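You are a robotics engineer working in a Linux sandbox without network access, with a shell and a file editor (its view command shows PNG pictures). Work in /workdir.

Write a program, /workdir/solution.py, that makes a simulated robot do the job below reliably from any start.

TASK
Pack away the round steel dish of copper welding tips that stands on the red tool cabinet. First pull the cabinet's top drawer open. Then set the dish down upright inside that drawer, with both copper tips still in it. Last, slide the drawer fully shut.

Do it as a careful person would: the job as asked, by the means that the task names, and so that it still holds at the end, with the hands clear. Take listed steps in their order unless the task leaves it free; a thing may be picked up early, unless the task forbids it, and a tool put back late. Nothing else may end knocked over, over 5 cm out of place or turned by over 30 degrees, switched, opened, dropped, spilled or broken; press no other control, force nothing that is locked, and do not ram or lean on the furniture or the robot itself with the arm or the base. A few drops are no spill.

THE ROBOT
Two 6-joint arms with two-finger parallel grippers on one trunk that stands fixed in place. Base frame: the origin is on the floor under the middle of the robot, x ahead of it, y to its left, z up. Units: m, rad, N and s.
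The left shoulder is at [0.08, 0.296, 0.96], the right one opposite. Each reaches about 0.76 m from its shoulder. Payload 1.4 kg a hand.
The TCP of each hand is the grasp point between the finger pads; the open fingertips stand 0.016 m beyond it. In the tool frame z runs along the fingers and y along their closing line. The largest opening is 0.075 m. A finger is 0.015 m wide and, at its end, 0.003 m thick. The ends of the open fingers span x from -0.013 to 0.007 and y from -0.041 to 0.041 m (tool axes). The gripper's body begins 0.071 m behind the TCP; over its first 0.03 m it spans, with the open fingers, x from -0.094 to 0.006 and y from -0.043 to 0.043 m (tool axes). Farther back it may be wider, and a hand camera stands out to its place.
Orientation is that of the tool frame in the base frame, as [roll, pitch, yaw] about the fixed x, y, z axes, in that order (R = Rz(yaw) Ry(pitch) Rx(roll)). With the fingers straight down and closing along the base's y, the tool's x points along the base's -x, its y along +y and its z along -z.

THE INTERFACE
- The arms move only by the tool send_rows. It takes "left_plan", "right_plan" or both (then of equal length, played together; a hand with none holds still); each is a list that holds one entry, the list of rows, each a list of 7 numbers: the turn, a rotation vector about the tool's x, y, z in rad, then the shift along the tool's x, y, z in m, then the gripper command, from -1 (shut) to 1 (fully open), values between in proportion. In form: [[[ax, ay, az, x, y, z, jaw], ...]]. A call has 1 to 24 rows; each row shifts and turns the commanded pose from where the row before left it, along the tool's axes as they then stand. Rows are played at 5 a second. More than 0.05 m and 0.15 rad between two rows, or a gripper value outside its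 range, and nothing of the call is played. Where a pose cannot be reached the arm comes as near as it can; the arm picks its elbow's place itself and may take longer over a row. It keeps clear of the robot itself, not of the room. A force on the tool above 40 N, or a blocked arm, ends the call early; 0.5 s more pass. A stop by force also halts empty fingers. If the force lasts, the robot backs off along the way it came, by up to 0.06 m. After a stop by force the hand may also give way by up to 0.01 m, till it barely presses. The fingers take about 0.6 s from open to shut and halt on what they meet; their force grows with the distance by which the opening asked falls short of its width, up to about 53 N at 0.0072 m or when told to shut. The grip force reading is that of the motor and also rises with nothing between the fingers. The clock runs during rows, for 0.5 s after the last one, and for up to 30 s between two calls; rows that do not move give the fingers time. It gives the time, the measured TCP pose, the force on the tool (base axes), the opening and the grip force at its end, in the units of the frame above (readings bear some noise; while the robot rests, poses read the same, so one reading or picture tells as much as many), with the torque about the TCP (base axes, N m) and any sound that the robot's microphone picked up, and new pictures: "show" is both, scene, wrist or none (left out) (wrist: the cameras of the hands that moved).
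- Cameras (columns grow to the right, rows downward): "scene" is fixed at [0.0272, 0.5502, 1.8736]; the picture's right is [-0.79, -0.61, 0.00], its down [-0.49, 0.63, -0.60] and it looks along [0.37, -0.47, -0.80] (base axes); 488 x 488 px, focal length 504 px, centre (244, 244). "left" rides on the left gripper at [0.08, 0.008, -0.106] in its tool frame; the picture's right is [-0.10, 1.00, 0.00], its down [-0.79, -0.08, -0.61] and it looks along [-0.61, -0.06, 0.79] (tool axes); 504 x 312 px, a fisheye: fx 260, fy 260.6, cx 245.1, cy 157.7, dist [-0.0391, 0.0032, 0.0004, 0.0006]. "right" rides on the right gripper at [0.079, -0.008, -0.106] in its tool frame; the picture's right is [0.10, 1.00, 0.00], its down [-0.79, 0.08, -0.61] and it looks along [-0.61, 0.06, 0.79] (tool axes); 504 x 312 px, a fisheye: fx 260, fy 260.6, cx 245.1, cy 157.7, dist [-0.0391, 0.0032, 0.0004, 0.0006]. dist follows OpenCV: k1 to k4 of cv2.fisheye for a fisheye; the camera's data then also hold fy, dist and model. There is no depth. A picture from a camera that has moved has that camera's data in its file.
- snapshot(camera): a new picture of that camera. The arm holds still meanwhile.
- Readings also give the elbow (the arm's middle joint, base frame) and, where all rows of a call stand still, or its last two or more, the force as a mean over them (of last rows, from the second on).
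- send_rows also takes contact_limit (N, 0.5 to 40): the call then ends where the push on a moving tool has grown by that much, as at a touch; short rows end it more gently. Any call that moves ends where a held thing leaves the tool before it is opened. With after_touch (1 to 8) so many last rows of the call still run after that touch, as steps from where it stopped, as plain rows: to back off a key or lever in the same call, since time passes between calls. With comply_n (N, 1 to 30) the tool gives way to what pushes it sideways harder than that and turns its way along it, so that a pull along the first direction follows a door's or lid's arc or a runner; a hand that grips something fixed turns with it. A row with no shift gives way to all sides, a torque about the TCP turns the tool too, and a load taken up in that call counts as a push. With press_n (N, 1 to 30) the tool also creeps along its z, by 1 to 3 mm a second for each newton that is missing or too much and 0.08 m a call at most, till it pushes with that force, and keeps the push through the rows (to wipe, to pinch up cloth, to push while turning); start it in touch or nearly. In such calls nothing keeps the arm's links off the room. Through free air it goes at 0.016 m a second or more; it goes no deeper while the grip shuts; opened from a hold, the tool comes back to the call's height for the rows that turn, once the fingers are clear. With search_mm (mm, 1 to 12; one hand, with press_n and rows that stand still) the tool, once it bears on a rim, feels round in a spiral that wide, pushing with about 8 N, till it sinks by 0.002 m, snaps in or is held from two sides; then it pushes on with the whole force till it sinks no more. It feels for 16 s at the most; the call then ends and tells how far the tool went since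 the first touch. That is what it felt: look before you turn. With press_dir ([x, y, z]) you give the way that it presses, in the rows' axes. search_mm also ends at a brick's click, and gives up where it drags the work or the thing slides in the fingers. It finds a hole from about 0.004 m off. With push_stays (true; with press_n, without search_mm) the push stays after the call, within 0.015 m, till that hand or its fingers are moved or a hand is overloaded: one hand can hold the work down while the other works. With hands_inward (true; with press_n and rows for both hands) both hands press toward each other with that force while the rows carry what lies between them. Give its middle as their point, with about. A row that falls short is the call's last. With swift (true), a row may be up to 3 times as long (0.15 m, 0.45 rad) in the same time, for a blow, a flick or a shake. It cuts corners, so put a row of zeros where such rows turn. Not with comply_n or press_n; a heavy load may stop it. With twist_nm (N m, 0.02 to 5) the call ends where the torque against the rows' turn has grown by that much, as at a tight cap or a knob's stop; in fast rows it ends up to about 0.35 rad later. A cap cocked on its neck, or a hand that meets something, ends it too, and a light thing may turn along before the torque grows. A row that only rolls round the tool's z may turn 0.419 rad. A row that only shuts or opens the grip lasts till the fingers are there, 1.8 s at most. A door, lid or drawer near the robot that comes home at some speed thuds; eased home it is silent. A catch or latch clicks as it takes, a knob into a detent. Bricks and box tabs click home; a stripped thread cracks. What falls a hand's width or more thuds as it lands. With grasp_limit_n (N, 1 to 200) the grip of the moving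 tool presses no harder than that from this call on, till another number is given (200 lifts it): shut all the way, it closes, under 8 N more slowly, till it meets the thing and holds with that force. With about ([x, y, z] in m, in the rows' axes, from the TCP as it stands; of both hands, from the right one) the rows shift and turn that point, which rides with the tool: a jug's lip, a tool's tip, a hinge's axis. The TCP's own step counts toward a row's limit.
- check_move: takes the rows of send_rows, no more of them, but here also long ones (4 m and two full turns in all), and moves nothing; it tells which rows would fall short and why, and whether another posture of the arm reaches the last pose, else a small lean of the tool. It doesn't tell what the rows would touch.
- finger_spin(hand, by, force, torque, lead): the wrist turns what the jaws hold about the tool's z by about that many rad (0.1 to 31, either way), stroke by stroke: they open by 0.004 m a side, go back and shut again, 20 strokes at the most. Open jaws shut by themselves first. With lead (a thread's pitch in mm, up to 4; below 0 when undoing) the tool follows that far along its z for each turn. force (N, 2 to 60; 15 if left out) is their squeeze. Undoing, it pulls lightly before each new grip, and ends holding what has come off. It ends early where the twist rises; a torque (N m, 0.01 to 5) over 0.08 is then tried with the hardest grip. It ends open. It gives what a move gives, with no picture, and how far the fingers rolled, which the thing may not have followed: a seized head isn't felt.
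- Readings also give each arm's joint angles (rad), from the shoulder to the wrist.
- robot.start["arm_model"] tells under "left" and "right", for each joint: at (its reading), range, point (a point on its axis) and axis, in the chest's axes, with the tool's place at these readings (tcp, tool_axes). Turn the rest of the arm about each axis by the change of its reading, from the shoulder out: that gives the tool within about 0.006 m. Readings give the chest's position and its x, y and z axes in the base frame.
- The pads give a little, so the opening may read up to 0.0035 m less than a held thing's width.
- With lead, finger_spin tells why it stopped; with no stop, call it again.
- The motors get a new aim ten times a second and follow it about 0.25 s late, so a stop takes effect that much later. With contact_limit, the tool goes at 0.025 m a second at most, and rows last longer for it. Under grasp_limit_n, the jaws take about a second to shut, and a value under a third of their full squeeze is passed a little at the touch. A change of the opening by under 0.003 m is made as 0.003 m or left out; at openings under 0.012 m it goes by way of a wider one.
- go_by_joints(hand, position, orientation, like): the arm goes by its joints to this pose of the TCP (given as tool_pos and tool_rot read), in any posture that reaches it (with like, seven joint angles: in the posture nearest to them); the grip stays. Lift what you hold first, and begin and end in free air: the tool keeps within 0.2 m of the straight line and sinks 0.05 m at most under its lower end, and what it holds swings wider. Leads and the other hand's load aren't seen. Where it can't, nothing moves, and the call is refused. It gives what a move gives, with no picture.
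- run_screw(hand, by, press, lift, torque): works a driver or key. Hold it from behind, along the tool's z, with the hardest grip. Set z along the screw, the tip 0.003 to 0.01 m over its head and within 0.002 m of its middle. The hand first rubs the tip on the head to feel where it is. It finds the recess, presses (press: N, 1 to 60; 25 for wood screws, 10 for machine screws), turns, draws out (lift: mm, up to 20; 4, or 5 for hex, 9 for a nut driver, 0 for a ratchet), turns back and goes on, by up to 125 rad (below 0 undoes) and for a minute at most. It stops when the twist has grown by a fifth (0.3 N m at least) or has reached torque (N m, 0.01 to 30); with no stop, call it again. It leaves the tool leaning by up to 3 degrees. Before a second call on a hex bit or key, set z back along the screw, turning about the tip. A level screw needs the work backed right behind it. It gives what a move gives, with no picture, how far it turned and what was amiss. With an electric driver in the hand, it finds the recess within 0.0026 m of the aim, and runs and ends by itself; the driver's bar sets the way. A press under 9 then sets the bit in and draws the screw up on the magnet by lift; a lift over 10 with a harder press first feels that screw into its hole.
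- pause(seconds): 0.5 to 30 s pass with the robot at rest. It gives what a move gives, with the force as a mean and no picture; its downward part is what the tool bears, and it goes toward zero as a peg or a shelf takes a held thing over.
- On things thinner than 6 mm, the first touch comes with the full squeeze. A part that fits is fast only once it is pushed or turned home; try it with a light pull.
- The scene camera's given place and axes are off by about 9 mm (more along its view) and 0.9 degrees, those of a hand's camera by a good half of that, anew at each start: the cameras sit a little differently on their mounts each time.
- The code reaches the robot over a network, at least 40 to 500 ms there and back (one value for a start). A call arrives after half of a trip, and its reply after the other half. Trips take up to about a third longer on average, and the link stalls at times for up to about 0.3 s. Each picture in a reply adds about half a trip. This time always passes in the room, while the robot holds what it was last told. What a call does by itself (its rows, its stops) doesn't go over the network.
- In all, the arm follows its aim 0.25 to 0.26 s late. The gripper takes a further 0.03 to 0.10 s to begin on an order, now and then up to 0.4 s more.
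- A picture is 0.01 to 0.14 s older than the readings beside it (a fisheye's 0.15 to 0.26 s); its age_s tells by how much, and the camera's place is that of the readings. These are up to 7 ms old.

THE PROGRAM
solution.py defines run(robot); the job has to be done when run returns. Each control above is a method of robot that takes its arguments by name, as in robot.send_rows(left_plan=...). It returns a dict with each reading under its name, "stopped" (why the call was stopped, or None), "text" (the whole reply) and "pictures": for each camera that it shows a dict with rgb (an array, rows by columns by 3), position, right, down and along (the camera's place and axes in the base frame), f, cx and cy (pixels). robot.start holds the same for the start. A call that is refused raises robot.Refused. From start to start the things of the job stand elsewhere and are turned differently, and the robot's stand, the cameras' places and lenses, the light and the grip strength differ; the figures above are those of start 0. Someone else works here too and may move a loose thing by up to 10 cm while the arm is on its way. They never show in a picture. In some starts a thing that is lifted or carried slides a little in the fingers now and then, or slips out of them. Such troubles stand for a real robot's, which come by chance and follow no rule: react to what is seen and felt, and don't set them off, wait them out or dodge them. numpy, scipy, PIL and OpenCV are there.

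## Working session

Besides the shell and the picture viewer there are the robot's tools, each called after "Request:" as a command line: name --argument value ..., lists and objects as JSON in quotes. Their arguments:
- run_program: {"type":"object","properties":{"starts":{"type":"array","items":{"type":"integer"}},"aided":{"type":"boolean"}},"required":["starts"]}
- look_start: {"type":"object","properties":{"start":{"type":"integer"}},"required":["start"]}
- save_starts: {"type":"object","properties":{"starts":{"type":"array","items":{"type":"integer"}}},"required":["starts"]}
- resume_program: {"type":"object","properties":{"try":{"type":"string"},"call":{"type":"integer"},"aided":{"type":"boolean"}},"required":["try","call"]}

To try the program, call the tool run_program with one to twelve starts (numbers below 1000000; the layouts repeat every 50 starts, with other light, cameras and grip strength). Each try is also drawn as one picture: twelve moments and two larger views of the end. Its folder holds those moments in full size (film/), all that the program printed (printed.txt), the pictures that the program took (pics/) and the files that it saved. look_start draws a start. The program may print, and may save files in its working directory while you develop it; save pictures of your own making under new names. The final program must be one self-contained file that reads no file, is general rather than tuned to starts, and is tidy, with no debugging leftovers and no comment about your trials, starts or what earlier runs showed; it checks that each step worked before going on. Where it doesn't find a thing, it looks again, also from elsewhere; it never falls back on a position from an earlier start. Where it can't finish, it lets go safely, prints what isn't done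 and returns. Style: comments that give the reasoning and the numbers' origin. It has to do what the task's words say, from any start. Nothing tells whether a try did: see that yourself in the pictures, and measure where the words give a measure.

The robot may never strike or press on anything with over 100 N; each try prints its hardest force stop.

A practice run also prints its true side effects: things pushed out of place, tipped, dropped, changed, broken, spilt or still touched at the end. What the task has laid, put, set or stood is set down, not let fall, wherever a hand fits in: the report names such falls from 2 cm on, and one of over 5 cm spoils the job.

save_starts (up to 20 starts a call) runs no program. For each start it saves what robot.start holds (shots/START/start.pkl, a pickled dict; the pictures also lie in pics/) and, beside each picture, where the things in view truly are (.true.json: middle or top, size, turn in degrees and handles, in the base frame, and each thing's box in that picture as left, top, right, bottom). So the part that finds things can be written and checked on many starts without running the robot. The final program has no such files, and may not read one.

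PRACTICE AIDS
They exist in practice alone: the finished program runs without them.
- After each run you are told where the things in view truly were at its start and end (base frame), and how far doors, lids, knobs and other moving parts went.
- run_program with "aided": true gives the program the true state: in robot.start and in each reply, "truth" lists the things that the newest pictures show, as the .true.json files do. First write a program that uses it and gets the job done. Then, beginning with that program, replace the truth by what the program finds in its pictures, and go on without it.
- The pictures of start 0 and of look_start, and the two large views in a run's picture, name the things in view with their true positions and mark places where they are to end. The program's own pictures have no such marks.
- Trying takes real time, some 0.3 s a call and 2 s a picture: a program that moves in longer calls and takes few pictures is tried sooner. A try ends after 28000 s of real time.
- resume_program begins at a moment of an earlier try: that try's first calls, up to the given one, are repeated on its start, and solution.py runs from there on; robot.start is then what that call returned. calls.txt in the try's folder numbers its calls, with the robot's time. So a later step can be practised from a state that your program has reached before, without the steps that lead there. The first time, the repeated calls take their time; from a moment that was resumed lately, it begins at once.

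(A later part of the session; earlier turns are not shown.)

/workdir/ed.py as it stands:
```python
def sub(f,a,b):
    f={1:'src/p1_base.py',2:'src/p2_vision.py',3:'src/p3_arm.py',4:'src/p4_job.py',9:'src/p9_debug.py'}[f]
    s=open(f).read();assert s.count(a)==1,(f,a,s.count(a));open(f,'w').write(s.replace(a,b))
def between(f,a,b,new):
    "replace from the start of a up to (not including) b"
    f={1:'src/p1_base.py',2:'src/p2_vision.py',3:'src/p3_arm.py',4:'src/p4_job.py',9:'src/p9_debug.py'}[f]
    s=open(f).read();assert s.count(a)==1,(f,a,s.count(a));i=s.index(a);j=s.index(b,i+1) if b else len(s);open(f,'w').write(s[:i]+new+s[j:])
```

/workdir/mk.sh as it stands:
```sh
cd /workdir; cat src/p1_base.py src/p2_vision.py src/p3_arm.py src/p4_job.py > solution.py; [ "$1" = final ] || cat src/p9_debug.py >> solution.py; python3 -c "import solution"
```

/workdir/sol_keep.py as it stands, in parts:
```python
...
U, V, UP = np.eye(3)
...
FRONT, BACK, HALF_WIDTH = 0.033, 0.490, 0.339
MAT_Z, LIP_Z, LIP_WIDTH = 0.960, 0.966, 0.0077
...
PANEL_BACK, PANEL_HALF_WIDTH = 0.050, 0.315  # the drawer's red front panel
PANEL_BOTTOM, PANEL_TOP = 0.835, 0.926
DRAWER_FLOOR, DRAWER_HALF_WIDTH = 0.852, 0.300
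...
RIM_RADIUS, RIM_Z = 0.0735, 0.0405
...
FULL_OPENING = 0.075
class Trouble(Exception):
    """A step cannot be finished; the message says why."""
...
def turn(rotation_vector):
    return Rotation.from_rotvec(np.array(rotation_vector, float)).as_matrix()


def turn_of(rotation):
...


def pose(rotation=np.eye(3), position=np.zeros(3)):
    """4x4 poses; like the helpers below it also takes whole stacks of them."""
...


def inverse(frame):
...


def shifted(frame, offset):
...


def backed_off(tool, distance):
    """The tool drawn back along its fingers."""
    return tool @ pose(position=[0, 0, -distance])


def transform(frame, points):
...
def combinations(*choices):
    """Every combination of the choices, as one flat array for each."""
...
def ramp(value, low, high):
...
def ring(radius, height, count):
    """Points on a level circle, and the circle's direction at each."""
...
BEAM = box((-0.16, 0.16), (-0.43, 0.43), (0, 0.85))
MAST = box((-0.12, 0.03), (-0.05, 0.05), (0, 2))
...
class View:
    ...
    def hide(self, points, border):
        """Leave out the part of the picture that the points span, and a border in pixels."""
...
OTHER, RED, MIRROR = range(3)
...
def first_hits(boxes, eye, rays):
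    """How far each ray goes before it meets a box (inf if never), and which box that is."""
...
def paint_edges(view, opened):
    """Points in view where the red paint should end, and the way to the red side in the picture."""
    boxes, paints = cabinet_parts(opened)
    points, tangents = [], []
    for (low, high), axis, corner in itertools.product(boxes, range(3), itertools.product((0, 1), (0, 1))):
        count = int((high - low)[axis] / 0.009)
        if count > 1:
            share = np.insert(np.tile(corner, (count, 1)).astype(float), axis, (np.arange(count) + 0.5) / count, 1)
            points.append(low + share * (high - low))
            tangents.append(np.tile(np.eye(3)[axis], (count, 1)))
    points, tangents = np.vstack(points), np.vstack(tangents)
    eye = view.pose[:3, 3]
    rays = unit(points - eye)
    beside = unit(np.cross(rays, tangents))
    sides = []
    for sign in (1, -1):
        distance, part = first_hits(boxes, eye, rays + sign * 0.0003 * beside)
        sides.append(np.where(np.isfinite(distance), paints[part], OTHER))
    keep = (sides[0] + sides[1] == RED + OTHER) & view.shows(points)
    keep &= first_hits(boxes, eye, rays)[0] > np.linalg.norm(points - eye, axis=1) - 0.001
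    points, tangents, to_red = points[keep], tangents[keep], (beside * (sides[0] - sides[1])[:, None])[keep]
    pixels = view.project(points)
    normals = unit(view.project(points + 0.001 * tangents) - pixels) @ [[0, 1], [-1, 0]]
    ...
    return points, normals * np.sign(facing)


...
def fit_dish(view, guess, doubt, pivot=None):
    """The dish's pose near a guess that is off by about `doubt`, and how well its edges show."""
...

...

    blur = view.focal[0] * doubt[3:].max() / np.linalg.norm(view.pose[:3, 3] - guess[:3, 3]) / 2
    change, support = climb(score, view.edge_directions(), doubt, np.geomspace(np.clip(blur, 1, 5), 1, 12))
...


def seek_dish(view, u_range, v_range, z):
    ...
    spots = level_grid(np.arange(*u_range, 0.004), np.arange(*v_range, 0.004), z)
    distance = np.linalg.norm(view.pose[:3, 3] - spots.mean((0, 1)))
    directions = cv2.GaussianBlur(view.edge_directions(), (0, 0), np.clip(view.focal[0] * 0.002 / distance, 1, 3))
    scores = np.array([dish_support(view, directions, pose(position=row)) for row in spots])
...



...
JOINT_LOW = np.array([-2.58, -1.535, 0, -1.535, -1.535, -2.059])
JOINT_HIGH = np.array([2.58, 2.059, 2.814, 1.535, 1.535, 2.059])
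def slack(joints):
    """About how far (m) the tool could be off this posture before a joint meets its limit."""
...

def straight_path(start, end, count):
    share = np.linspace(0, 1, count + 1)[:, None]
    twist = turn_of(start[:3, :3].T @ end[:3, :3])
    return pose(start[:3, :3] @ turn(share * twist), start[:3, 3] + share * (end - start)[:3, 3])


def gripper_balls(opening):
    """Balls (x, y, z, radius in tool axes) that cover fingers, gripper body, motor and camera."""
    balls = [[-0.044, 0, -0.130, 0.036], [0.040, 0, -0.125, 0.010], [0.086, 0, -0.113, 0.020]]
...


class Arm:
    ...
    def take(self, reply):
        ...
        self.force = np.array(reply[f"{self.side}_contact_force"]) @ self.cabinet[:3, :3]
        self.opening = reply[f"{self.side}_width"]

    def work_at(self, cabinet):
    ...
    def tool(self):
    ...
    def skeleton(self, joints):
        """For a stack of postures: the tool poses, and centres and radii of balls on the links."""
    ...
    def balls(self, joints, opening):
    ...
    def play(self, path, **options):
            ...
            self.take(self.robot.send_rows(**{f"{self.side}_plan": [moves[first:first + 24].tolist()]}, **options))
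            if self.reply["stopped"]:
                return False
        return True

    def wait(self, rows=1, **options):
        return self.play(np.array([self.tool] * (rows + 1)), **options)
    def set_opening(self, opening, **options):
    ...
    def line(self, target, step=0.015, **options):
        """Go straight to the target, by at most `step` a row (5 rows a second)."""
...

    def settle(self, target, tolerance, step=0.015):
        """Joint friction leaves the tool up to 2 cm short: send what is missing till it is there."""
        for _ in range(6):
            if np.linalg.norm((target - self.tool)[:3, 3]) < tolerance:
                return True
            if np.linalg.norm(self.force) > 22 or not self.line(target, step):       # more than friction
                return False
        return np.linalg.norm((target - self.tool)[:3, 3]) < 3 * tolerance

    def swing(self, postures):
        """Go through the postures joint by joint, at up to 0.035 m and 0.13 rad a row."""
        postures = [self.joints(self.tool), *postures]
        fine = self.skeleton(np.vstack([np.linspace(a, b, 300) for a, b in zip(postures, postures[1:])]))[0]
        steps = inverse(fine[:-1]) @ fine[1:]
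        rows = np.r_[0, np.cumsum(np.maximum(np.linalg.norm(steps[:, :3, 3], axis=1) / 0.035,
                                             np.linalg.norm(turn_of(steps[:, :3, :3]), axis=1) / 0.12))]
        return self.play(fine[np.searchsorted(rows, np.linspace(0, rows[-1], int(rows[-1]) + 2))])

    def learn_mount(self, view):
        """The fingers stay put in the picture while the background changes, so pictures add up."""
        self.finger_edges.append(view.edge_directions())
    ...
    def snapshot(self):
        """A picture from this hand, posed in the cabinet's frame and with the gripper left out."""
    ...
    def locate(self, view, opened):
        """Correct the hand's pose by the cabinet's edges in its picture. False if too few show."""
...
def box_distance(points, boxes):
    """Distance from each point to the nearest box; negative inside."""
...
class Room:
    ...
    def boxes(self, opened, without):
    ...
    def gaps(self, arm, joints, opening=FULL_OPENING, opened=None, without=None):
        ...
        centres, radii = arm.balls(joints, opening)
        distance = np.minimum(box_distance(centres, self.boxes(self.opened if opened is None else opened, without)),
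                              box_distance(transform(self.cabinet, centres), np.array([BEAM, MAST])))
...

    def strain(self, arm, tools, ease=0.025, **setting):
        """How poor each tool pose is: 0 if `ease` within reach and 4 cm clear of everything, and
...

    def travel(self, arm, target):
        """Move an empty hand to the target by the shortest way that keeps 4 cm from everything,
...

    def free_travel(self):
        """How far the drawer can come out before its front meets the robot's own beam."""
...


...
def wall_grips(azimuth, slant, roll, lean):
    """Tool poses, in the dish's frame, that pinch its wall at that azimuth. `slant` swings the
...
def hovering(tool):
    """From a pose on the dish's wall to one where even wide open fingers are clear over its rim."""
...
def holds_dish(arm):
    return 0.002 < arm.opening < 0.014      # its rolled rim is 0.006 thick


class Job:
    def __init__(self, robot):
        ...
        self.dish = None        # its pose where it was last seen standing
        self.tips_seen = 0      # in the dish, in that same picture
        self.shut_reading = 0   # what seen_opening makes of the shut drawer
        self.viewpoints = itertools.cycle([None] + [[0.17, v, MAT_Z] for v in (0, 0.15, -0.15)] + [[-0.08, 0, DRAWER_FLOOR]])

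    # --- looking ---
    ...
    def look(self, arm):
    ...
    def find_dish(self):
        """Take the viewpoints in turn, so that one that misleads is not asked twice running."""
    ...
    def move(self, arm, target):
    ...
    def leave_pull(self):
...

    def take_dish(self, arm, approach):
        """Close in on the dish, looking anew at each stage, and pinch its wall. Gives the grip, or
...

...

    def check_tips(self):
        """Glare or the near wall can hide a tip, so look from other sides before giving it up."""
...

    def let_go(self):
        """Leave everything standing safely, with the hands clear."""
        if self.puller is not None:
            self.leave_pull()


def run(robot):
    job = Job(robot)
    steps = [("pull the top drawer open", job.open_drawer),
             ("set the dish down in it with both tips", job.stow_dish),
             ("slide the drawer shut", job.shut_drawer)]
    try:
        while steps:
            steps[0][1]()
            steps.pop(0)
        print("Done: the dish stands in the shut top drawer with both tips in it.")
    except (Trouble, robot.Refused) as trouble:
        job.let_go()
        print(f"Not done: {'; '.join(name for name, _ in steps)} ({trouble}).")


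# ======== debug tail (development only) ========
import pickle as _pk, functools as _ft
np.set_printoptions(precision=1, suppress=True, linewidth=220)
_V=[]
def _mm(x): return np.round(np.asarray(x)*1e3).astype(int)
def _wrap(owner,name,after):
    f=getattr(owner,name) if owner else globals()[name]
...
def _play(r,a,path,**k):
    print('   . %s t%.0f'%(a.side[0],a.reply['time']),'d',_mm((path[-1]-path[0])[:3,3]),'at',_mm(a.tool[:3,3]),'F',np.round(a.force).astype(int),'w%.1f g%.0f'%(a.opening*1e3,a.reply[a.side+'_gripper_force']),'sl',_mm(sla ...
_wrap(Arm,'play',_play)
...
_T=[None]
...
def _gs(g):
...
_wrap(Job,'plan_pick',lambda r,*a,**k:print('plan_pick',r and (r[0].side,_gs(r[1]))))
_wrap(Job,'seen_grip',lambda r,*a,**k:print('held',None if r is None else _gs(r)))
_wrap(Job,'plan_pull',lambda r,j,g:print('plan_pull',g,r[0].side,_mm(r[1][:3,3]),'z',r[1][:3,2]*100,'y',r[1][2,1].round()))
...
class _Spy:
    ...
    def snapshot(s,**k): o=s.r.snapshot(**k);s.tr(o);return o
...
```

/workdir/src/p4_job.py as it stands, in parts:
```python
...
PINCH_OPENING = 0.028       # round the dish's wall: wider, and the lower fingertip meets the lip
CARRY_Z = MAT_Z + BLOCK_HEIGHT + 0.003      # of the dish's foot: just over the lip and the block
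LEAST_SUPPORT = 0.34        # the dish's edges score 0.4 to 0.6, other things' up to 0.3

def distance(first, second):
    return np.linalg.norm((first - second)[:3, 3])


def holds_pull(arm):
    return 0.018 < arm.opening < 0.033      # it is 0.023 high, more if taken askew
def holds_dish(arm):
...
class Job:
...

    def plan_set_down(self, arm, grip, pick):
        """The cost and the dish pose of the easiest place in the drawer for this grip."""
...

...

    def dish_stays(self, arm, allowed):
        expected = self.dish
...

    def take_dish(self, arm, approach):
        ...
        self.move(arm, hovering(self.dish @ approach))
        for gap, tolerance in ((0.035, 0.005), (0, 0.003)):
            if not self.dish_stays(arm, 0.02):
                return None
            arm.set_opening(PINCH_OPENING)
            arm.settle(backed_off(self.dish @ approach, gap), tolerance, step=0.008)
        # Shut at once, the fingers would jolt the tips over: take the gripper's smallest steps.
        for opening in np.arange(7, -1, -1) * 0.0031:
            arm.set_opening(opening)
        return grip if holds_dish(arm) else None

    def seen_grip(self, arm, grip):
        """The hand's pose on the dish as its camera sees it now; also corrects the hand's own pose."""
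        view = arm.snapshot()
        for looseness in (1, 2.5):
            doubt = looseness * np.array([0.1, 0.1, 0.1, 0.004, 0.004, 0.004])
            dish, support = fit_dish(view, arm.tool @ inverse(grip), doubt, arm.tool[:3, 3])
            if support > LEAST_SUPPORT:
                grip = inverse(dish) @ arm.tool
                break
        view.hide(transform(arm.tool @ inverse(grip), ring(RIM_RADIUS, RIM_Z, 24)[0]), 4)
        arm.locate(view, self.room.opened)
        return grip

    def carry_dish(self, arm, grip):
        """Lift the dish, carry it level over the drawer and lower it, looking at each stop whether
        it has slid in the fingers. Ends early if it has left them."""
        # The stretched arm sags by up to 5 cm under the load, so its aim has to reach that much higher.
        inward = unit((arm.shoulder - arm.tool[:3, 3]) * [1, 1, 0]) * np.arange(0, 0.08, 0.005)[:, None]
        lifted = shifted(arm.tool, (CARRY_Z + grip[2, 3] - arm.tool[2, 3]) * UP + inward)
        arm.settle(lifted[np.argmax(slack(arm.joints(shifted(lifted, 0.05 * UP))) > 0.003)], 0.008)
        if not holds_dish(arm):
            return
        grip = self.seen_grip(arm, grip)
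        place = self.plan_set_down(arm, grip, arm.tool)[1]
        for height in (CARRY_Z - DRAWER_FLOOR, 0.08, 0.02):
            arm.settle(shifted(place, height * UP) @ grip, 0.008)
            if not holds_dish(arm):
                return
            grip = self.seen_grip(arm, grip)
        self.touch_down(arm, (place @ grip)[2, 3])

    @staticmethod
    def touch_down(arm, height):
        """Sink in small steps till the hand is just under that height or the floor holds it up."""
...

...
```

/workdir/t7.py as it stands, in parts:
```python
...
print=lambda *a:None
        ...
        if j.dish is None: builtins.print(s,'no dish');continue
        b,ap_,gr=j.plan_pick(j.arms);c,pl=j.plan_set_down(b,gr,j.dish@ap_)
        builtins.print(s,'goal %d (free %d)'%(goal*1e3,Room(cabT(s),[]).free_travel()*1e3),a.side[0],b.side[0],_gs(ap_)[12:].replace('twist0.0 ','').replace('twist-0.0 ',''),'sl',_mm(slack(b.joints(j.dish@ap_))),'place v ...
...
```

```bash
cd /workdir && cat > e_1.py <<'E'
from ed import *
sub(1,'''    return Rotation.from_rotvec(np.array(rotation_vector, float)).as_matrix()
''','''    vectors = np.array(rotation_vector, float)
    return Rotation.from_rotvec(vectors.reshape(-1, 3)).as_matrix().reshape(vectors.shape + (3,))
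''')
between(3,'def straight_path','def gripper_balls','''def straight_path(start, end, count):
    """Poses in `count` equal steps from the start to the end, or to each of a stack of ends."""
    share = np.linspace(0, 1, count + 1)
    twist = np.multiply.outer(share, turn_of(start[:3, :3].T @ end[..., :3, :3]))
    return pose(start[:3, :3] @ turn(twist), start[:3, 3] + np.multiply.outer(share, (end - start)[..., :3, 3]))


''')
sub(3,'''            if self.reply["stopped"]:
                return False
        return True

    def wait''','''            if self.reply["stopped"] or "out of reach" in self.reply["text"]:
                return False
        return True

    def wait''')
between(3,'    def settle(self','    def swing','''    def settle(self, target, tolerance, step=0.015):
        """Joint friction leaves the tool up to 2 cm short: send what is missing till it is there."""
        for _ in range(6):
            if distance(self.tool, target) < tolerance or np.linalg.norm(self.force) > 22:      # beyond friction
                break
            self.line(target, step)
            if self.reply["stopped"]:
                break
        return distance(self.tool, target) < 2 * tolerance

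    def lift(self, height):
        """Rise by the shoulder joint alone, which needs no spare reach and drags nothing along."""
        for sag in (0.02, 0, 0, 0):     # the arm gives by 2 to 4 cm before a load leaves the ground
            missing = height - self.tool[2, 3]
            if missing > 0.005:
                joints = self.joints(self.tool)
                joints[1] -= (missing + sag) / np.linalg.norm(self.tool[:3, 3] - self.shoulder)
                self.line(self.skeleton(joints[None])[0][0], 0.01)

''')
sub(3,'''        self.opening = reply[f"{self.side}_width"]
''','''        self.opening, self.squeeze = reply[f"{self.side}_width"], reply[f"{self.side}_gripper_force"]
''')
between(3,'    def travel(self','    def free_travel','''    def way(self, arm, target):
        """Postures for the shortest way to the target that keeps 4 cm from everything, or as much
        as its two ends leave: directly or by one other posture."""
        start, end = arm.joints(arm.tool), arm.joints(target)
        random = np.random.default_rng(0)
        detours = random.normal(size=(400, 6)) * random.uniform(0, 0.6, (400, 1))
        vias = np.clip(start + (end - start) * random.uniform(size=(400, 1)) + detours, JOINT_LOW + 0.15, JOINT_HIGH - 0.15)
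        vias[0] = (start + end) / 2
        ways = np.concatenate([np.linspace(start, vias, 16), np.linspace(vias, end, 16)])
        gaps = np.array([self.gaps(arm, postures).min(1) for postures in ways])
        length = np.linalg.norm(vias - start, axis=1) + np.linalg.norm(end - vias, axis=1)
        best = np.argmin(length * (1 + 5 * (np.maximum(1 - gaps / 0.04, 0) ** 2).mean(0))
                         - 100 * np.minimum(gaps.min(0), 0.04))
        if gaps[:, best].min() < min(0.01, gaps[0, 0], gaps[-1, 0]) - 0.003:
            raise Trouble(f"the {arm.side} arm has no free way")
        return [vias[best], end]

    def travel(self, arm, target):
        """Move an empty hand. A way that grazes a joint's limit is cut short and planned anew."""
        for _ in range(3):
            if arm.swing(self.way(arm, target)):
                return
            if arm.reply["stopped"]:
                raise Trouble(f"the {arm.side} arm met something on its way")
        if distance(arm.tool, target) > 0.03:
            raise Trouble(f"the {arm.side} arm does not get where it is sent")

''')
sub(4,'''def distance(first, second):
    return np.linalg.norm((first - second)[:3, 3])


''','')
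sub(1,'''def backed_off(tool, distance):
    """The tool drawn back along its fingers."""
    return tool @ pose(position=[0, 0, -distance])
''','''def backed_off(tool, gap):
    """The tool drawn back along its fingers."""
    return tool @ pose(position=[0, 0, -gap])


def distance(first, second):
    return np.linalg.norm((first - second)[:3, 3])
''')
sub(2,'''        distance, part = first_hits(boxes, eye, rays + sign * 0.0003 * beside)
        sides.append(np.where(np.isfinite(distance), paints[part], OTHER))''','''        depth, part = first_hits(boxes, eye, rays + sign * 0.0003 * beside)
        sides.append(np.where(np.isfinite(depth), paints[part], OTHER))''')
sub(2,'np.linalg.norm(view.pose[:3, 3] - guess[:3, 3]) / 2','distance(view.pose, guess) / 2')
sub(2,'''    distance = np.linalg.norm(view.pose[:3, 3] - spots.mean((0, 1)))''','''    depth = np.linalg.norm(view.pose[:3, 3] - spots.mean((0, 1)))''')
sub(2,'0.002 / distance, 1, 3)','0.002 / depth, 1, 3)')
between(3,'        distance = np.minimum(box_distance(centres','    def strain','''        gap = np.minimum(box_distance(centres, self.boxes(self.opened if opened is None else opened, without)),
                         box_distance(transform(self.cabinet, centres), np.array([BEAM, MAST])))
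        for other in self.arms:
            if other is not arm:
                others, other_radii = other.balls(other.joints(other.tool)[None], FULL_OPENING)
                apart = np.linalg.norm(centres[:, :, None] - others[0], axis=-1) - other_radii
                gap = np.minimum(gap, apart.min(-1) - 0.02)     # either pose may be off
        return gap - radii

''')
between(4,'    def plan_set_down','    def dish_stays','''    def plan_set_down(self, arm, grip, lifted):
        """The cost and the dish pose of the easiest place in the drawer, coming from that tool pose."""
        v, yaw = combinations(np.linspace(-0.16, 0.16, 9), np.radians(np.arange(0, 360, 10)))
        middle = (PANEL_BACK - self.room.opened + FRONT) / 2
        dishes = pose(turn(yaw[:, None] * UP), middle * U + v[:, None] * V + DRAWER_FLOOR * UP)
        tools = dishes @ grip
        above = shifted(tools, (CARRY_Z - DRAWER_FLOOR) * UP)
        on_the_way = arm.joints(straight_path(lifted, above, 6))
        cost = (2 * self.room.strain(arm, tools, opening=0.02, without="dish")
                + self.room.strain(arm, backed_off(tools, 0.04), opening=0.02, without="dish")
                + self.room.strain(arm, above, opening=0, without="dish")
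                + 10 * ((1 - ramp(slack(on_the_way[1:]), -0.02, 0.012)) ** 2).sum(0)
                + 0.3 * ((on_the_way[-1] - on_the_way[0])[:, 4:] ** 2).sum(1) + 3 * v ** 2)
        return cost.min(), dishes[cost.argmin()]

    def plan_pick(self, arms):
        """The arm that serves best, and its pose on the dish before and after the fingers shut.

        Slant and lean both add reach. Lean tilts the dish, and from 15 degrees on the tips slide
        about, so it comes last."""
        azimuth, slant, roll, lean = combinations(np.radians(np.arange(0, 360, 7.5)), np.radians(np.arange(-36, 37, 6)),
                                                  [-1, 1], np.radians(np.arange(0, 43, 3)))
        approaches, grips = wall_grips(azimuth, slant, roll, lean), wall_grips(azimuth, slant, roll, 0 * lean)
        tools = self.dish @ approaches
        plans = []
        for arm in arms:
            cost = (self.room.strain(arm, tools, ease=0.012, opening=PINCH_OPENING, without="dish")
                    + 6 * slant ** 2 + 5 * lean + 40 * lean ** 2 + (arm is self.puller)
                    + 0.1 * np.abs(arm.joints(tools) - arm.joints(arm.tool))[:, 4:].sum(1))
            cost[np.isfinite(cost)] += self.room.strain(arm, hovering(tools[np.isfinite(cost)]), without="dish") / 2
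            for side in (-1, 1):
                for best in np.argsort(np.where(roll == side, cost, np.inf))[:12]:
                    lifted = shifted(tools[best], (CARRY_Z - MAT_Z) * UP)
                    total = cost[best] + self.plan_set_down(arm, grips[best], lifted)[0]
                    plans.append((total, arm, approaches[best], grips[best]))
        total, *plan = min(plans, key=lambda plan: plan[0])
        if not np.isfinite(total):
            raise Trouble("the dish stands out of both hands' reach")
        return plan

''')
between(4,'        for gap, tolerance in ((0.035','    @staticmethod\n    def touch_down','''        for gap, tolerance in ((0.035, 0.005), (0, 0.003)):
            if not self.dish_stays(arm, 0.02):
                return None
            arm.set_opening(PINCH_OPENING)
            if not arm.settle(backed_off(self.dish @ approach, gap), tolerance, step=0.008):
                return None
        # Shut at once, the fingers would jolt the tips over: take the gripper's smallest steps.
        for opening in [*np.linspace(0.0225, 0.004, 7), 0]:
            arm.set_opening(opening)
        if arm.squeeze < 25:        # it has left the last small step out
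            arm.set_opening(arm.opening + 0.002)
            arm.set_opening(0)
        return grip if holds_dish(arm) else None

    def seen_grip(self, arm, grip):
        """The hand's pose on the dish as its camera sees it now; also corrects the hand's own pose."""
        view = arm.snapshot()
        doubt = np.array([0.1, 0.1, 0.1, 0.004, 0.004, 0.004])
        (dish, support), (slid, slid_support) = (
            fit_dish(view, arm.tool @ inverse(grip), looseness * doubt, arm.tool[:3, 3]) for looseness in (1, 2.5))
        if max(support, slid_support) > LEAST_SUPPORT:
            grip = inverse(slid if slid_support > support + 0.03 else dish) @ arm.tool
        view.hide(transform(arm.tool @ inverse(grip), ring(RIM_RADIUS, RIM_Z, 24)[0]), 4)
        arm.locate(view, self.room.opened)
        return grip

    def carry_dish(self, arm, grip):
        """Lift the dish and set it down in the drawer. Failing that it goes back where it stood,
        to be taken anew."""
        arm.lift(CARRY_Z + grip[2, 3])
        if not holds_dish(arm):
            return
        self.grip = self.seen_grip(arm, grip)
        cost, place = self.plan_set_down(arm, self.grip, arm.tool)
        if np.isfinite(cost):
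            self.set_down(arm, place, (CARRY_Z - DRAWER_FLOOR, 0.08, 0.02))
        if holds_dish(arm):
            arm.lift(CARRY_Z + self.grip[2, 3])
            self.set_down(arm, self.dish, (CARRY_Z - MAT_Z,))

''')
E
python3 e_1.py && grep -n "def carry_dish" -A45 src/p4_job.py | head -5
```

```text
311:    def carry_dish(self, arm, grip):
312-        """Lift the dish and set it down in the drawer. Failing that it goes back where it stood,
313-        to be taken anew."""
314-        arm.lift(CARRY_Z + grip[2, 3])
315-        if not holds_dish(arm):
```

```bash
cd /workdir && cat > e_2.py <<'E'
from ed import *
between(4,'    def take_dish(self','    def check_tips','''    def take_dish(self, arm, approach, ease):
        """Close in on the dish, looking anew at each stage, and pinch its wall. False if the dish
        has been moved meanwhile or is missed."""
        self.move(arm, hovering(self.dish @ approach))
        if not self.dish_stays(arm, 0.05):
            return False
        _, approach, self.grip = self.plan_pick([arm], ease)     # only now is the hand's true reach known
        self.move(arm, hovering(self.dish @ approach))
        for gap, tolerance in ((0.035, 0.005), (0, 0.003)):
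            if not self.dish_stays(arm, 0.02):
                return False
            arm.set_opening(PINCH_OPENING)
            if not arm.settle(backed_off(self.dish @ approach, gap), tolerance, step=0.008):
                return False
        # Shut at once, the fingers would jolt the tips over: take the gripper's smallest steps.
        for opening in [*np.linspace(0.0225, 0.004, 7), 0]:
            arm.set_opening(opening)
        if arm.squeeze < 25:        # half its full force: it has left the last small step out
            arm.set_opening(arm.opening + 0.002)
            arm.set_opening(0)
        self.taken_at = arm.tool
        return holds_dish(arm)

    def watch_grip(self, arm):
        """Measure anew how the hand sits on the dish and where the hand is. False if it is empty."""
        if not holds_dish(arm):
            return False
        view = arm.snapshot()
        doubt = np.array([0.1, 0.1, 0.1, 0.004, 0.004, 0.004])
        (dish, support), (slid, slid_support) = (
            fit_dish(view, arm.tool @ inverse(self.grip), looseness * doubt, arm.tool[:3, 3]) for looseness in (1, 2.5))
        if max(support, slid_support) > LEAST_SUPPORT:
            self.grip = inverse(slid if slid_support > support + 0.03 else dish) @ arm.tool
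        view.hide(transform(arm.tool @ inverse(self.grip), ring(RIM_RADIUS, RIM_Z, 24)[0]), 4)
        arm.locate(view, self.room.opened)
        return True

    def hold_dish_at(self, arm, place):
        """Bring the dish there, once more if it slides askew in the fingers. False if that fails."""
        for _ in range(3):
            arm.line(place @ self.grip)
            arrived = holds_dish(arm) and arm.settle(place @ self.grip, 0.008)
            if not self.watch_grip(arm):
                return False
            if arrived and (arm.tool @ inverse(self.grip))[2, 2] > np.cos(np.radians(5)):
                break
        return arrived

    def carry_dish(self, arm):
        """Lift the dish, carry it low and level, and stand it in the drawer. False if that fails."""
        arm.lift(CARRY_Z + self.grip[2, 3])
        if not self.watch_grip(arm) or self.grip[2, 3] > RIM_Z + 0.01:      # only 6 mm of finger on the wall
            return False
        cost, place = self.plan_set_down(arm, self.grip, arm.tool)
        stops = (shifted(place, height * UP) for height in (CARRY_Z - DRAWER_FLOOR, 0.08, 0.02))
        if not (np.isfinite(cost) and all(self.hold_dish_at(arm, stop) for stop in stops)):
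            return False
        self.touch_down(arm, (place @ self.grip)[2, 3])
        return True

    def put_dish_back(self, arm):
        if holds_dish(arm):
            arm.lift(CARRY_Z + self.grip[2, 3])
            arm.settle(shifted(self.taken_at, 0.02 * UP), 0.008)
            if distance(arm.tool, self.taken_at) > 0.06:
                raise Trouble("the hand keeps hold of the dish, as it gets to no place to stand it on")
            self.touch_down(arm, self.taken_at[2, 3])

    @staticmethod
    def touch_down(arm, height):
        """Sink in small steps till the hand is just under that height or the dish holds it up."""
        aim = arm.tool[2, 3]
        while arm.tool[2, 3] > height - 0.003 and arm.tool[2, 3] - aim < 0.025 and arm.force[2] < 10 and holds_dish(arm):
            step = max((arm.tool[2, 3] - height) / 2, 0.004)
            arm.line(shifted(arm.tool, -step * UP), 0.005)
            aim -= step

    @staticmethod
    def leave_dish(arm):
        arm.set_opening(PINCH_OPENING)
        arm.settle(hovering(arm.tool), 0.012)
        arm.set_opening(FULL_OPENING)

    def stow_dish(self):
        for attempt in range(8):
            if self.dish is None:
                self.find_dish()
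            if self.dish[2, 3] < PANEL_TOP:
                self.check_tips()
                return
            ease = 0.012 + 0.005 * attempt      # a miss may have been for want of reach
            arm, approach, _ = self.plan_pick(self.arms, ease)
            if self.take_dish(arm, approach, ease) and not self.carry_dish(arm):
                self.put_dish_back(arm)
            if arm.jaw < 1:
                self.leave_dish(arm)
                self.look(arm)
        raise Trouble("the dish keeps getting away")

''')
sub(4,'def plan_pick(self, arms):','def plan_pick(self, arms, ease):')
sub(4,'ease=0.012, opening','ease, opening')
between(4,'    def let_go','','''    def let_go(self):
        """Leave everything standing safely, with the hands clear."""
        for arm in self.arms:
            if arm is self.puller:
                self.leave_pull()
            elif arm.jaw < 1:
                self.put_dish_back(arm)
                self.leave_dish(arm)


def run(robot):
    job = Job(robot)
    steps = [("pull the top drawer open", job.open_drawer),
             ("set the dish down in it with both tips", job.stow_dish),
             ("slide the drawer shut", job.shut_drawer)]
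    for number, (_, step) in enumerate(steps):
        try:
            step()
        except (Trouble, robot.Refused) as trouble:
            print(f"Not done: {'; '.join(name for name, _ in steps[number:])} ({trouble}).")
            try:
                job.let_go()
            except (Trouble, robot.Refused) as further:
                print(f"The hands are not clear: {further}.")
            return
    print("Done: the dish stands in the shut top drawer with both tips in it.")
''')
sub(4,'''        self.tips_seen = 0      # in the dish, in that same picture
''','''        self.tips_seen = 0      # in the dish, in that same picture
        self.grip = None        # the pose, in the dish's frame, of the hand that holds it
        self.taken_at = None    # that hand's pose when it took the dish
''')
sub(4,'return 0.002 < arm.opening < 0.014      # its rolled rim is 0.006 thick','return 0.0012 < arm.opening < 0.014     # 0.002 on its bare wall, 0.007 over its rolled rim')
sub(9,'''_wrap(Job,'seen_grip',lambda r,*a,**k:print('held',None if r is None else _gs(r)))''','''_wrap(Job,'watch_grip',lambda r,j,*a,**k:print('held',_gs(j.grip) if r else 'NOTHING'))
def _td(r,a,h):
    if _T[0]: _T[0]=['x'];print('RELEASE');a.robot.snapshot(camera=a.side)
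_wrap(Job,'touch_down',_td);Job.touch_down=staticmethod(Job.touch_down)''')
sub(9,'''if not l.startswith(('left','right','chest','time','stops so'))]''','''if not l.startswith(('left_','right_','left j','right j','chest','time','stops so'))]''')
sub(9,'[l[:110] for l','[l.replace(" hand out of reach, approached as far as the arm can"," SHORT")[:110] for l')
E
python3 e_2.py && sh mk.sh && sed -i 's/j.plan_pick(j.arms)/j.plan_pick(j.arms,.012)/; s/j.plan_set_down(b,gr,j.dish@ap_)/j.plan_set_down(b,gr,shifted(j.dish@ap_,.033*UP))/' t7.py && nproc && (for i in 0 1 2 3; do python3 t7.py $(seq $i 4 45) > o$i.txt & done; wait; cat o?.txt | sort -n)
```

```text
2
0 goal 270 (free 332) r l az158 flare27.0 slant30.0 roll1 sl 7 place v 0 yaw -30 c0.7
1 goal 270 (free 374) r r az158 flare48.0 slant-30.0 roll-1 sl 10 place v 80 yaw 40 c1.6
2 goal 270 (free 374) r l az158 flare33.0 slant36.0 roll1 sl 8 place v 80 yaw -19 c0.9
3 goal 220 (free 230) r l az150 flare18.0 slant6.0 roll1 sl 21 place v 0 yaw -30 c0.6
4 goal 270 (free 374) r l az150 flare42.0 slant30.0 roll1 sl 11 place v 40 yaw -19 c0.7
5 goal 268 (free 280) r l az112 flare21.0 slant-6.0 roll-1 sl 26 place v 0 yaw -19 c0.8
6 goal 270 (free 332) r l az150 flare21.0 slant18.0 roll1 sl 18 place v 40 yaw -19 c0.7
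7 goal 270 (free 280) r l az98 flare21.0 slant-12.0 roll-1 sl 18 place v 0 yaw -10 c0.8
8 goal 270 (free 332) r l az150 flare18.0 slant12.0 roll1 sl 25 place v 0 yaw -30 c0.6
9 goal 270 (free 374) r l az158 flare42.0 slant30.0 roll1 sl 10 place v 80 yaw -30 c0.8
10 goal 270 (free 374) r l az142 flare24.0 slant12.0 roll1 sl 21 place v 80 yaw -30 c0.7
11 goal 260 (free 280) r l az150 flare24.0 slant24.0 roll1 sl 21 place v 0 yaw -19 c0.6
12 goal 270 (free 374) r l az142 flare24.0 slant12.0 roll1 sl 17 place v 80 yaw -30 c0.7
13 goal 270 (free 374) r l az158 flare42.0 slant36.0 roll1 sl 6 place v 80 yaw -30 c1.0
14 goal 270 (free 374) r l az150 flare39.0 slant24.0 roll1 sl 10 place v 80 yaw -19 c0.9
15 goal 270 (free 280) r l az150 flare24.0 slant24.0 roll1 sl 9 place v 0 yaw -30 c0.7
16 goal 270 (free 280) r l az135 flare21.0 slant0.0 roll1 sl 47 place v 0 yaw -19 c0.6
17 goal 270 (free 374) r l az158 flare36.0 slant36.0 roll1 sl 8 place v 80 yaw -19 c0.9
18 goal 262 (free 280) r l az105 flare21.0 slant-6.0 roll-1 sl 28 place v 0 yaw -19 c0.6
19 goal 270 (free 332) r l az150 flare30.0 slant36.0 roll1 sl 6 place v 80 yaw -19 c0.9
20 goal 208 (free 230) r l az142 flare21.0 slant18.0 roll1 sl 23 place v 40 yaw -10 c0.7
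21 goal 264 (free 280) r l az112 flare21.0 slant-6.0 roll-1 sl 22 place v -80 yaw -19 c0.8
22 goal 268 (free 280) r l az135 flare21.0 slant0.0 roll1 sl 48 place v 0 yaw -19 c0.6
23 goal 264 (free 280) r l az142 flare27.0 slant24.0 roll1 sl 16 place v 0 yaw -19 c0.7
24 goal 216 (free 230) r l az142 flare24.0 slant18.0 roll1 sl 20 place v 80 yaw -10 c0.7
25 goal 270 (free 280) r l az142 flare21.0 slant12.0 roll1 sl 21 place v 40 yaw -19 c0.6
26 goal 264 (free 280) r l az142 flare21.0 slant6.0 roll1 sl 38 place v 0 yaw -19 c0.6
27 goal 260 (free 280) r l az142 flare27.0 slant24.0 roll1 sl 17 place v 0 yaw -19 c0.7
28 goal 218 (free 230) r l az142 flare18.0 slant6.0 roll1 sl 30 place v 0 yaw -19 c0.6
29 goal 270 (free 374) r l az150 flare21.0 slant12.0 roll1 sl 15 place v 0 yaw -30 c0.6
30 goal 270 (free 332) r l az150 flare33.0 slant30.0 roll1 sl 12 place v 0 yaw -30 c0.7
31 goal 216 (free 230) r l az142 flare24.0 slant18.0 roll1 sl 23 place v 80 yaw -10 c0.7
32 goal 206 (free 230) r l az135 flare21.0 slant0.0 roll1 sl 39 place v 0 yaw -19 c0.6
33 goal 270 (free 280) r l az142 flare27.0 slant24.0 roll1 sl 17 place v 0 yaw -19 c0.7
34 the dish stands out of both hands' reach
35 goal 270 (free 280) r l az150 flare27.0 slant24.0 roll1 sl 15 place v 0 yaw -30 c0.7
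36 goal 262 (free 280) r l az142 flare27.0 slant24.0 roll1 sl 19 place v 0 yaw -19 c0.7
37 goal 266 (free 280) r l az142 flare27.0 slant18.0 roll1 sl 20 place v 80 yaw -19 c0.7
38 goal 270 (free 280) r l az105 flare21.0 slant-12.0 roll-1 sl 30 place v 0 yaw -19 c0.7
39 the dish stands out of both hands' reach
40 goal 270 (free 374) r l az142 flare30.0 slant18.0 roll1 sl 19 place v 40 yaw -19 c0.7
41 goal 264 (free 280) r l az105 flare21.0 slant-6.0 roll-1 sl 22 place v -40 yaw -19 c0.6
42 goal 260 (free 280) r l az135 flare21.0 slant6.0 roll1 sl 29 place v 0 yaw -19 c0.6
43 goal 270 (free 374) r l az158 flare39.0 slant36.0 roll1 sl 8 place v 80 yaw -30 c1.0
44 goal 262 (free 280) r l az135 flare21.0 slant0.0 roll1 sl 38 place v 0 yaw -19 c0.6
45 goal 270 (free 280) r l az142 flare18.0 slant6.0 roll1 sl 25 place v 0 yaw -30 c0.6
```

```bash
cd /workdir && python3 - <<'E'
from ed import *
sub(4,'''            cost[np.isfinite(cost)] += self.room.strain(arm, hovering(tools[np.isfinite(cost)]), without="dish") / 2
''','''            possible = np.isfinite(cost)
            cost[possible] += self.room.strain(arm, hovering(tools[possible]), ease, without="dish") / 2
''')
E
sh mk.sh
```

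```text
(no output)
```

Request:
run_program --starts '[107,110,117,119,132,143]' --aided true

```text
start 107: the program ran to its end; ended at 114 s after 71 calls; force stops 0; side effects: none; picture: runs/027_start107/film.png
truly, at the start (base frame, m): top tool cabinet drawer middle [0.673, 0.206, 0.872], slid to 0.0 (shut 0.0, open 0.375); steel parts dish middle [0.638, 0.168, 0.981], turned -45.0 degrees; sanding block middle [0.516, 0.332, 0.975], turned 45.0 degrees; new contact tip middle [0.624, 0.182, 0.977], turned -45.0 degrees; new contact tip middle [0.652, 0.154, 0.977], turned -45.0 degrees; second tool cabinet drawer middle [0.673, 0.206, 0.779], slid to 0.0 (shut 0.0, open 0.375); ink pad middle [0.871, 0.303, 0.966], turned -45.0 degrees; third tool cabinet drawer middle [0.673, 0.206, 0.685], slid to 0.0 (shut 0.0, open 0.375); vice handle middle [0.698, -0.603, 0.928], turned to 0.0 degrees (shut 0.0, open 8640.0)
truly, at the end (base frame, m): top tool cabinet drawer middle [0.673, 0.206, 0.872], slid to 0.0 (shut 0.0, open 0.375); steel parts dish middle [0.675, 0.215, 0.873], turned -62.0 degrees; sanding block middle [0.516, 0.332, 0.975], turned 45.0 degrees; new contact tip middle [0.665, 0.232, 0.87], turned -63.0 degrees; new contact tip middle [0.682, 0.196, 0.87], turned -66.0 degrees; second tool cabinet drawer middle [0.673, 0.206, 0.779], slid to 0.0 (shut 0.0, open 0.375)
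truly, parts that move: top tool cabinet drawer slides from 0 (shut) to 375 (open) mm: 0 at the start, 0 to 265.9 on the way, 0 at the end; second tool cabinet drawer slides from 0 (shut) to 375 (open) mm: 0 at the start, 0 to 0 on the way, 0 at the end; third tool cabinet drawer slides from 0 (shut) to 375 (open) mm: 0 at the start, 0 to 0 on the way, 0 at the end; vice handle turns from 0 (shut) to 8640 (open) degrees: 0 at the start, 0 to 0 on the way, 0 at the end; fourth tool cabinet drawer slides from 0 (shut) to 375 (open) mm: 0 at the start, 0 to 0 on the way, 0 at the end
Done: the dish stands in the shut top drawer with both tips in it.

start 110: the program ran to its end; ended at 116 s after 71 calls; force stops 0; side effects: none; picture: runs/027_start110/film.png
truly, at the start (base frame, m): top tool cabinet drawer middle [0.743, 0.135, 0.872], slid to 0.0 (shut 0.0, open 0.375); steel parts dish middle [0.653, 0.153, 0.981], turned -45.0 degrees; sanding block middle [0.587, 0.262, 0.975], turned 45.0 degrees; parts bin middle [0.297, 0.579, 0.86], turned -49.0 degrees; new contact tip middle [0.639, 0.168, 0.977], turned -45.0 degrees; new contact tip middle [0.667, 0.139, 0.977], turned -45.0 degrees
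truly, at the end (base frame, m): top tool cabinet drawer middle [0.743, 0.135, 0.872], slid to 0.0 (shut 0.0, open 0.375); steel parts dish middle [0.691, 0.204, 0.873], turned -69.0 degrees; sanding block middle [0.587, 0.262, 0.975], turned 45.0 degrees; new contact tip middle [0.697, 0.184, 0.87], turned -72.0 degrees; new contact tip middle [0.684, 0.223, 0.87], turned -69.0 degrees
truly, parts that move: top tool cabinet drawer slides from 0 (shut) to 375 (open) mm: 0 at the start, 0 to 270.3 on the way, 0 at the end; second tool cabinet drawer slides from 0 (shut) to 375 (open) mm: 0 at the start, 0 to 0 on the way, 0 at the end; third tool cabinet drawer slides from 0 (shut) to 375 (open) mm: 0 at the start, 0 to 0 on the way, 0 at the end; fourth tool cabinet drawer slides from 0 (shut) to 375 (open) mm: 0 at the start, 0 to 0 on the way, 0 at the end
Done: the dish stands in the shut top drawer with both tips in it.

start 117: the program ran to its end; ended at 118 s after 75 calls; force stops 0; side effects: none; picture: runs/027_start117/film.png
truly, at the start (base frame, m): top tool cabinet drawer middle [0.814, 0.206, 0.872], slid to 0.0 (shut 0.0, open 0.375); steel parts dish middle [0.781, 0.167, 0.981], turned -45.0 degrees; sanding block middle [0.658, 0.332, 0.975], turned 45.0 degrees; parts bin middle [0.368, 0.65, 0.86], turned -49.0 degrees
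truly, at the end (base frame, m): top tool cabinet drawer middle [0.814, 0.206, 0.872], slid to -0.0 (shut 0.0, open 0.375); steel parts dish middle [0.79, 0.245, 0.873], turned -63.0 degrees; sanding block middle [0.658, 0.332, 0.975], turned 45.0 degrees; new contact tip middle [0.777, 0.265, 0.869], turned -64.0 degrees
truly, parts that move: top tool cabinet drawer slides from 0 (shut) to 375 (open) mm: 0 at the start, 0 to 272.3 on the way, -0 at the end; second tool cabinet drawer slides from 0 (shut) to 375 (open) mm: 0 at the start, 0 to 0 on the way, 0 at the end; third tool cabinet drawer slides from 0 (shut) to 375 (open) mm: 0 at the start, 0 to 0 on the way, 0 at the end; fourth tool cabinet drawer slides from 0 (shut) to 375 (open) mm: 0 at the start, 0 to 0 on the way, 0 at the end
Done: the dish stands in the shut top drawer with both tips in it.

start 119: the program ran to its end; ended at 121 s after 68 calls; force stops 0; side effects: none; picture: runs/027_start119/film.png
truly, at the start (base frame, m): top tool cabinet drawer middle [0.708, 0.171, 0.872], slid to 0.0 (shut 0.0, open 0.375); steel parts dish middle [0.731, 0.075, 0.981], turned -45.0 degrees; sanding block middle [0.552, 0.297, 0.975], turned 45.0 degrees; new contact tip middle [0.717, 0.089, 0.977], turned -45.0 degrees; new contact tip middle [0.745, 0.061, 0.977], turned -45.0 degrees; second tool cabinet drawer middle [0.708, 0.171, 0.779], slid to 0.0 (shut 0.0, open 0.375); third tool cabinet drawer middle [0.708, 0.171, 0.685], slid to 0.0 (shut 0.0, open 0.375); parts bin middle [0.262, 0.614, 0.86], turned -49.0 degrees
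truly, at the end (base frame, m): top tool cabinet drawer middle [0.708, 0.171, 0.872], slid to 0.0001 (shut 0.0, open 0.375); steel parts dish middle [0.721, 0.176, 0.873], turned -62.0 degrees; sanding block middle [0.552, 0.297, 0.975], turned 45.0 degrees; new contact tip middle [0.705, 0.167, 0.87], turned -62.0 degrees; new contact tip middle [0.709, 0.194, 0.869], turned -63.0 degrees
truly, parts that move: top tool cabinet drawer slides from 0 (shut) to 375 (open) mm: 0 at the start, 0 to 268 on the way, 0.1 at the end; second tool cabinet drawer slides from 0 (shut) to 375 (open) mm: 0 at the start, 0 to 0 on the way, 0 at the end; third tool cabinet drawer slides from 0 (shut) to 375 (open) mm: 0 at the start, 0 to 0 on the way, 0 at the end; fourth tool cabinet drawer slides from 0 (shut) to 375 (open) mm: 0 at the start, 0 to 0 on the way, 0 at the end
Done: the dish stands in the shut top drawer with both tips in it.

start 132: the program ran to its end; ended at 100 s after 69 calls; force stops 0; side effects: tip was pushed out of place; picture: runs/027_start132/film.png
truly, at the start (base frame, m): top tool cabinet drawer middle [0.637, 0.241, 0.872], slid to 0.0 (shut 0.0, open 0.375); steel parts dish middle [0.602, 0.204, 0.981], turned -45.0 degrees; sanding block middle [0.481, 0.368, 0.975], turned 45.0 degrees; new contact tip middle [0.588, 0.218, 0.977], turned -45.0 degrees; new contact tip middle [0.617, 0.19, 0.977], turned -45.0 degrees; second tool cabinet drawer middle [0.637, 0.241, 0.779], slid to 0.0 (shut 0.0, open 0.375); ink pad middle [0.836, 0.338, 0.966], turned -45.0 degrees; vice handle middle [0.663, -0.568, 0.928], turned to 0.0 degrees (shut 0.0, open 8640.0); third tool cabinet drawer middle [0.637, 0.241, 0.685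], slid to 0.0 (shut 0.0, open 0.375); vice jaw middle [0.786, -0.444, 0.912], slid to 0.0 (shut 0.0, open 0.096)
truly, at the end (base frame, m): top tool cabinet drawer middle [0.637, 0.241, 0.872], slid to 0.0 (shut 0.0, open 0.375); steel parts dish middle [0.63, 0.23, 0.873], turned -53.0 degrees; sanding block middle [0.481, 0.368, 0.975], turned 45.0 degrees; new contact tip middle [0.618, 0.248, 0.869], turned -49.0 degrees; new contact tip middle [0.652, 0.227, 0.87], turned -30.0 degrees; second tool cabinet drawer middle [0.637, 0.241, 0.779], slid to 0.0 (shut 0.0, open 0.375)
truly, parts that move: top tool cabinet drawer slides from 0 (shut) to 375 (open) mm: 0 at the start, 0 to 211.6 on the way, 0 at the end; second tool cabinet drawer slides from 0 (shut) to 375 (open) mm: 0 at the start, 0 to 0 on the way, 0 at the end; vice handle turns from 0 (shut) to 8640 (open) degrees: 0 at the start, 0 to 0 on the way, 0 at the end; third tool cabinet drawer slides from 0 (shut) to 375 (open) mm: 0 at the start, 0 to 0 on the way, 0 at the end; vice jaw slides from 0 (shut) to 96 (open) mm: 0 at the start, 0 to 0 on the way, 0 at the end; fourth tool cabinet drawer slides from 0 (shut) to 375 (open) mm: 0 at the start, 0 to 0 on the way, 0 at the end
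Done: the dish stands in the shut top drawer with both tips in it.

start 143: the program ran to its end; ended at 86 s after 46 calls; force stops 0; side effects: none; picture: runs/027_start143/film.png
truly, at the start (base frame, m): top tool cabinet drawer middle [0.814, 0.206, 0.872], slid to 0.0 (shut 0.0, open 0.375); steel parts dish middle [0.783, 0.165, 0.981], turned -45.0 degrees; parts bin middle [0.368, 0.65, 0.86], turned -49.0 degrees; sanding block middle [0.658, 0.332, 0.975], turned 45.0 degrees
truly, at the end (base frame, m): top tool cabinet drawer middle [0.623, 0.015, 0.872], slid to 0.2697 (shut 0.0, open 0.375); steel parts dish middle [0.699, 0.151, 0.991], turned -37.0 degrees; top tool cabinet drawer inside top [0.687, 0.079, 0.852], turned -45.0 degrees; new contact tip middle [0.722, 0.201, 0.974], turned -24.0 degrees; new contact tip middle [0.746, 0.172, 0.975], turned -38.0 degrees; sanding block middle [0.658, 0.332, 0.975], turned 45.0 degrees
truly, parts that move: top tool cabinet drawer slides from 0 (shut) to 375 (open) mm: 0 at the start, 0 to 269.7 on the way, 269.7 at the end; second tool cabinet drawer slides from 0 (shut) to 375 (open) mm: 0 at the start, 0 to 0 on the way, 0 at the end; third tool cabinet drawer slides from 0 (shut) to 375 (open) mm: 0 at the start, 0 to 0 on the way, 0 at the end; fourth tool cabinet drawer slides from 0 (shut) to 375 (open) mm: 0 at the start, 0 to 0 on the way, 0 at the end
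Not done: set the dish down in it with both tips; slide the drawer shut (the dish stands out of both hands' reach).
```

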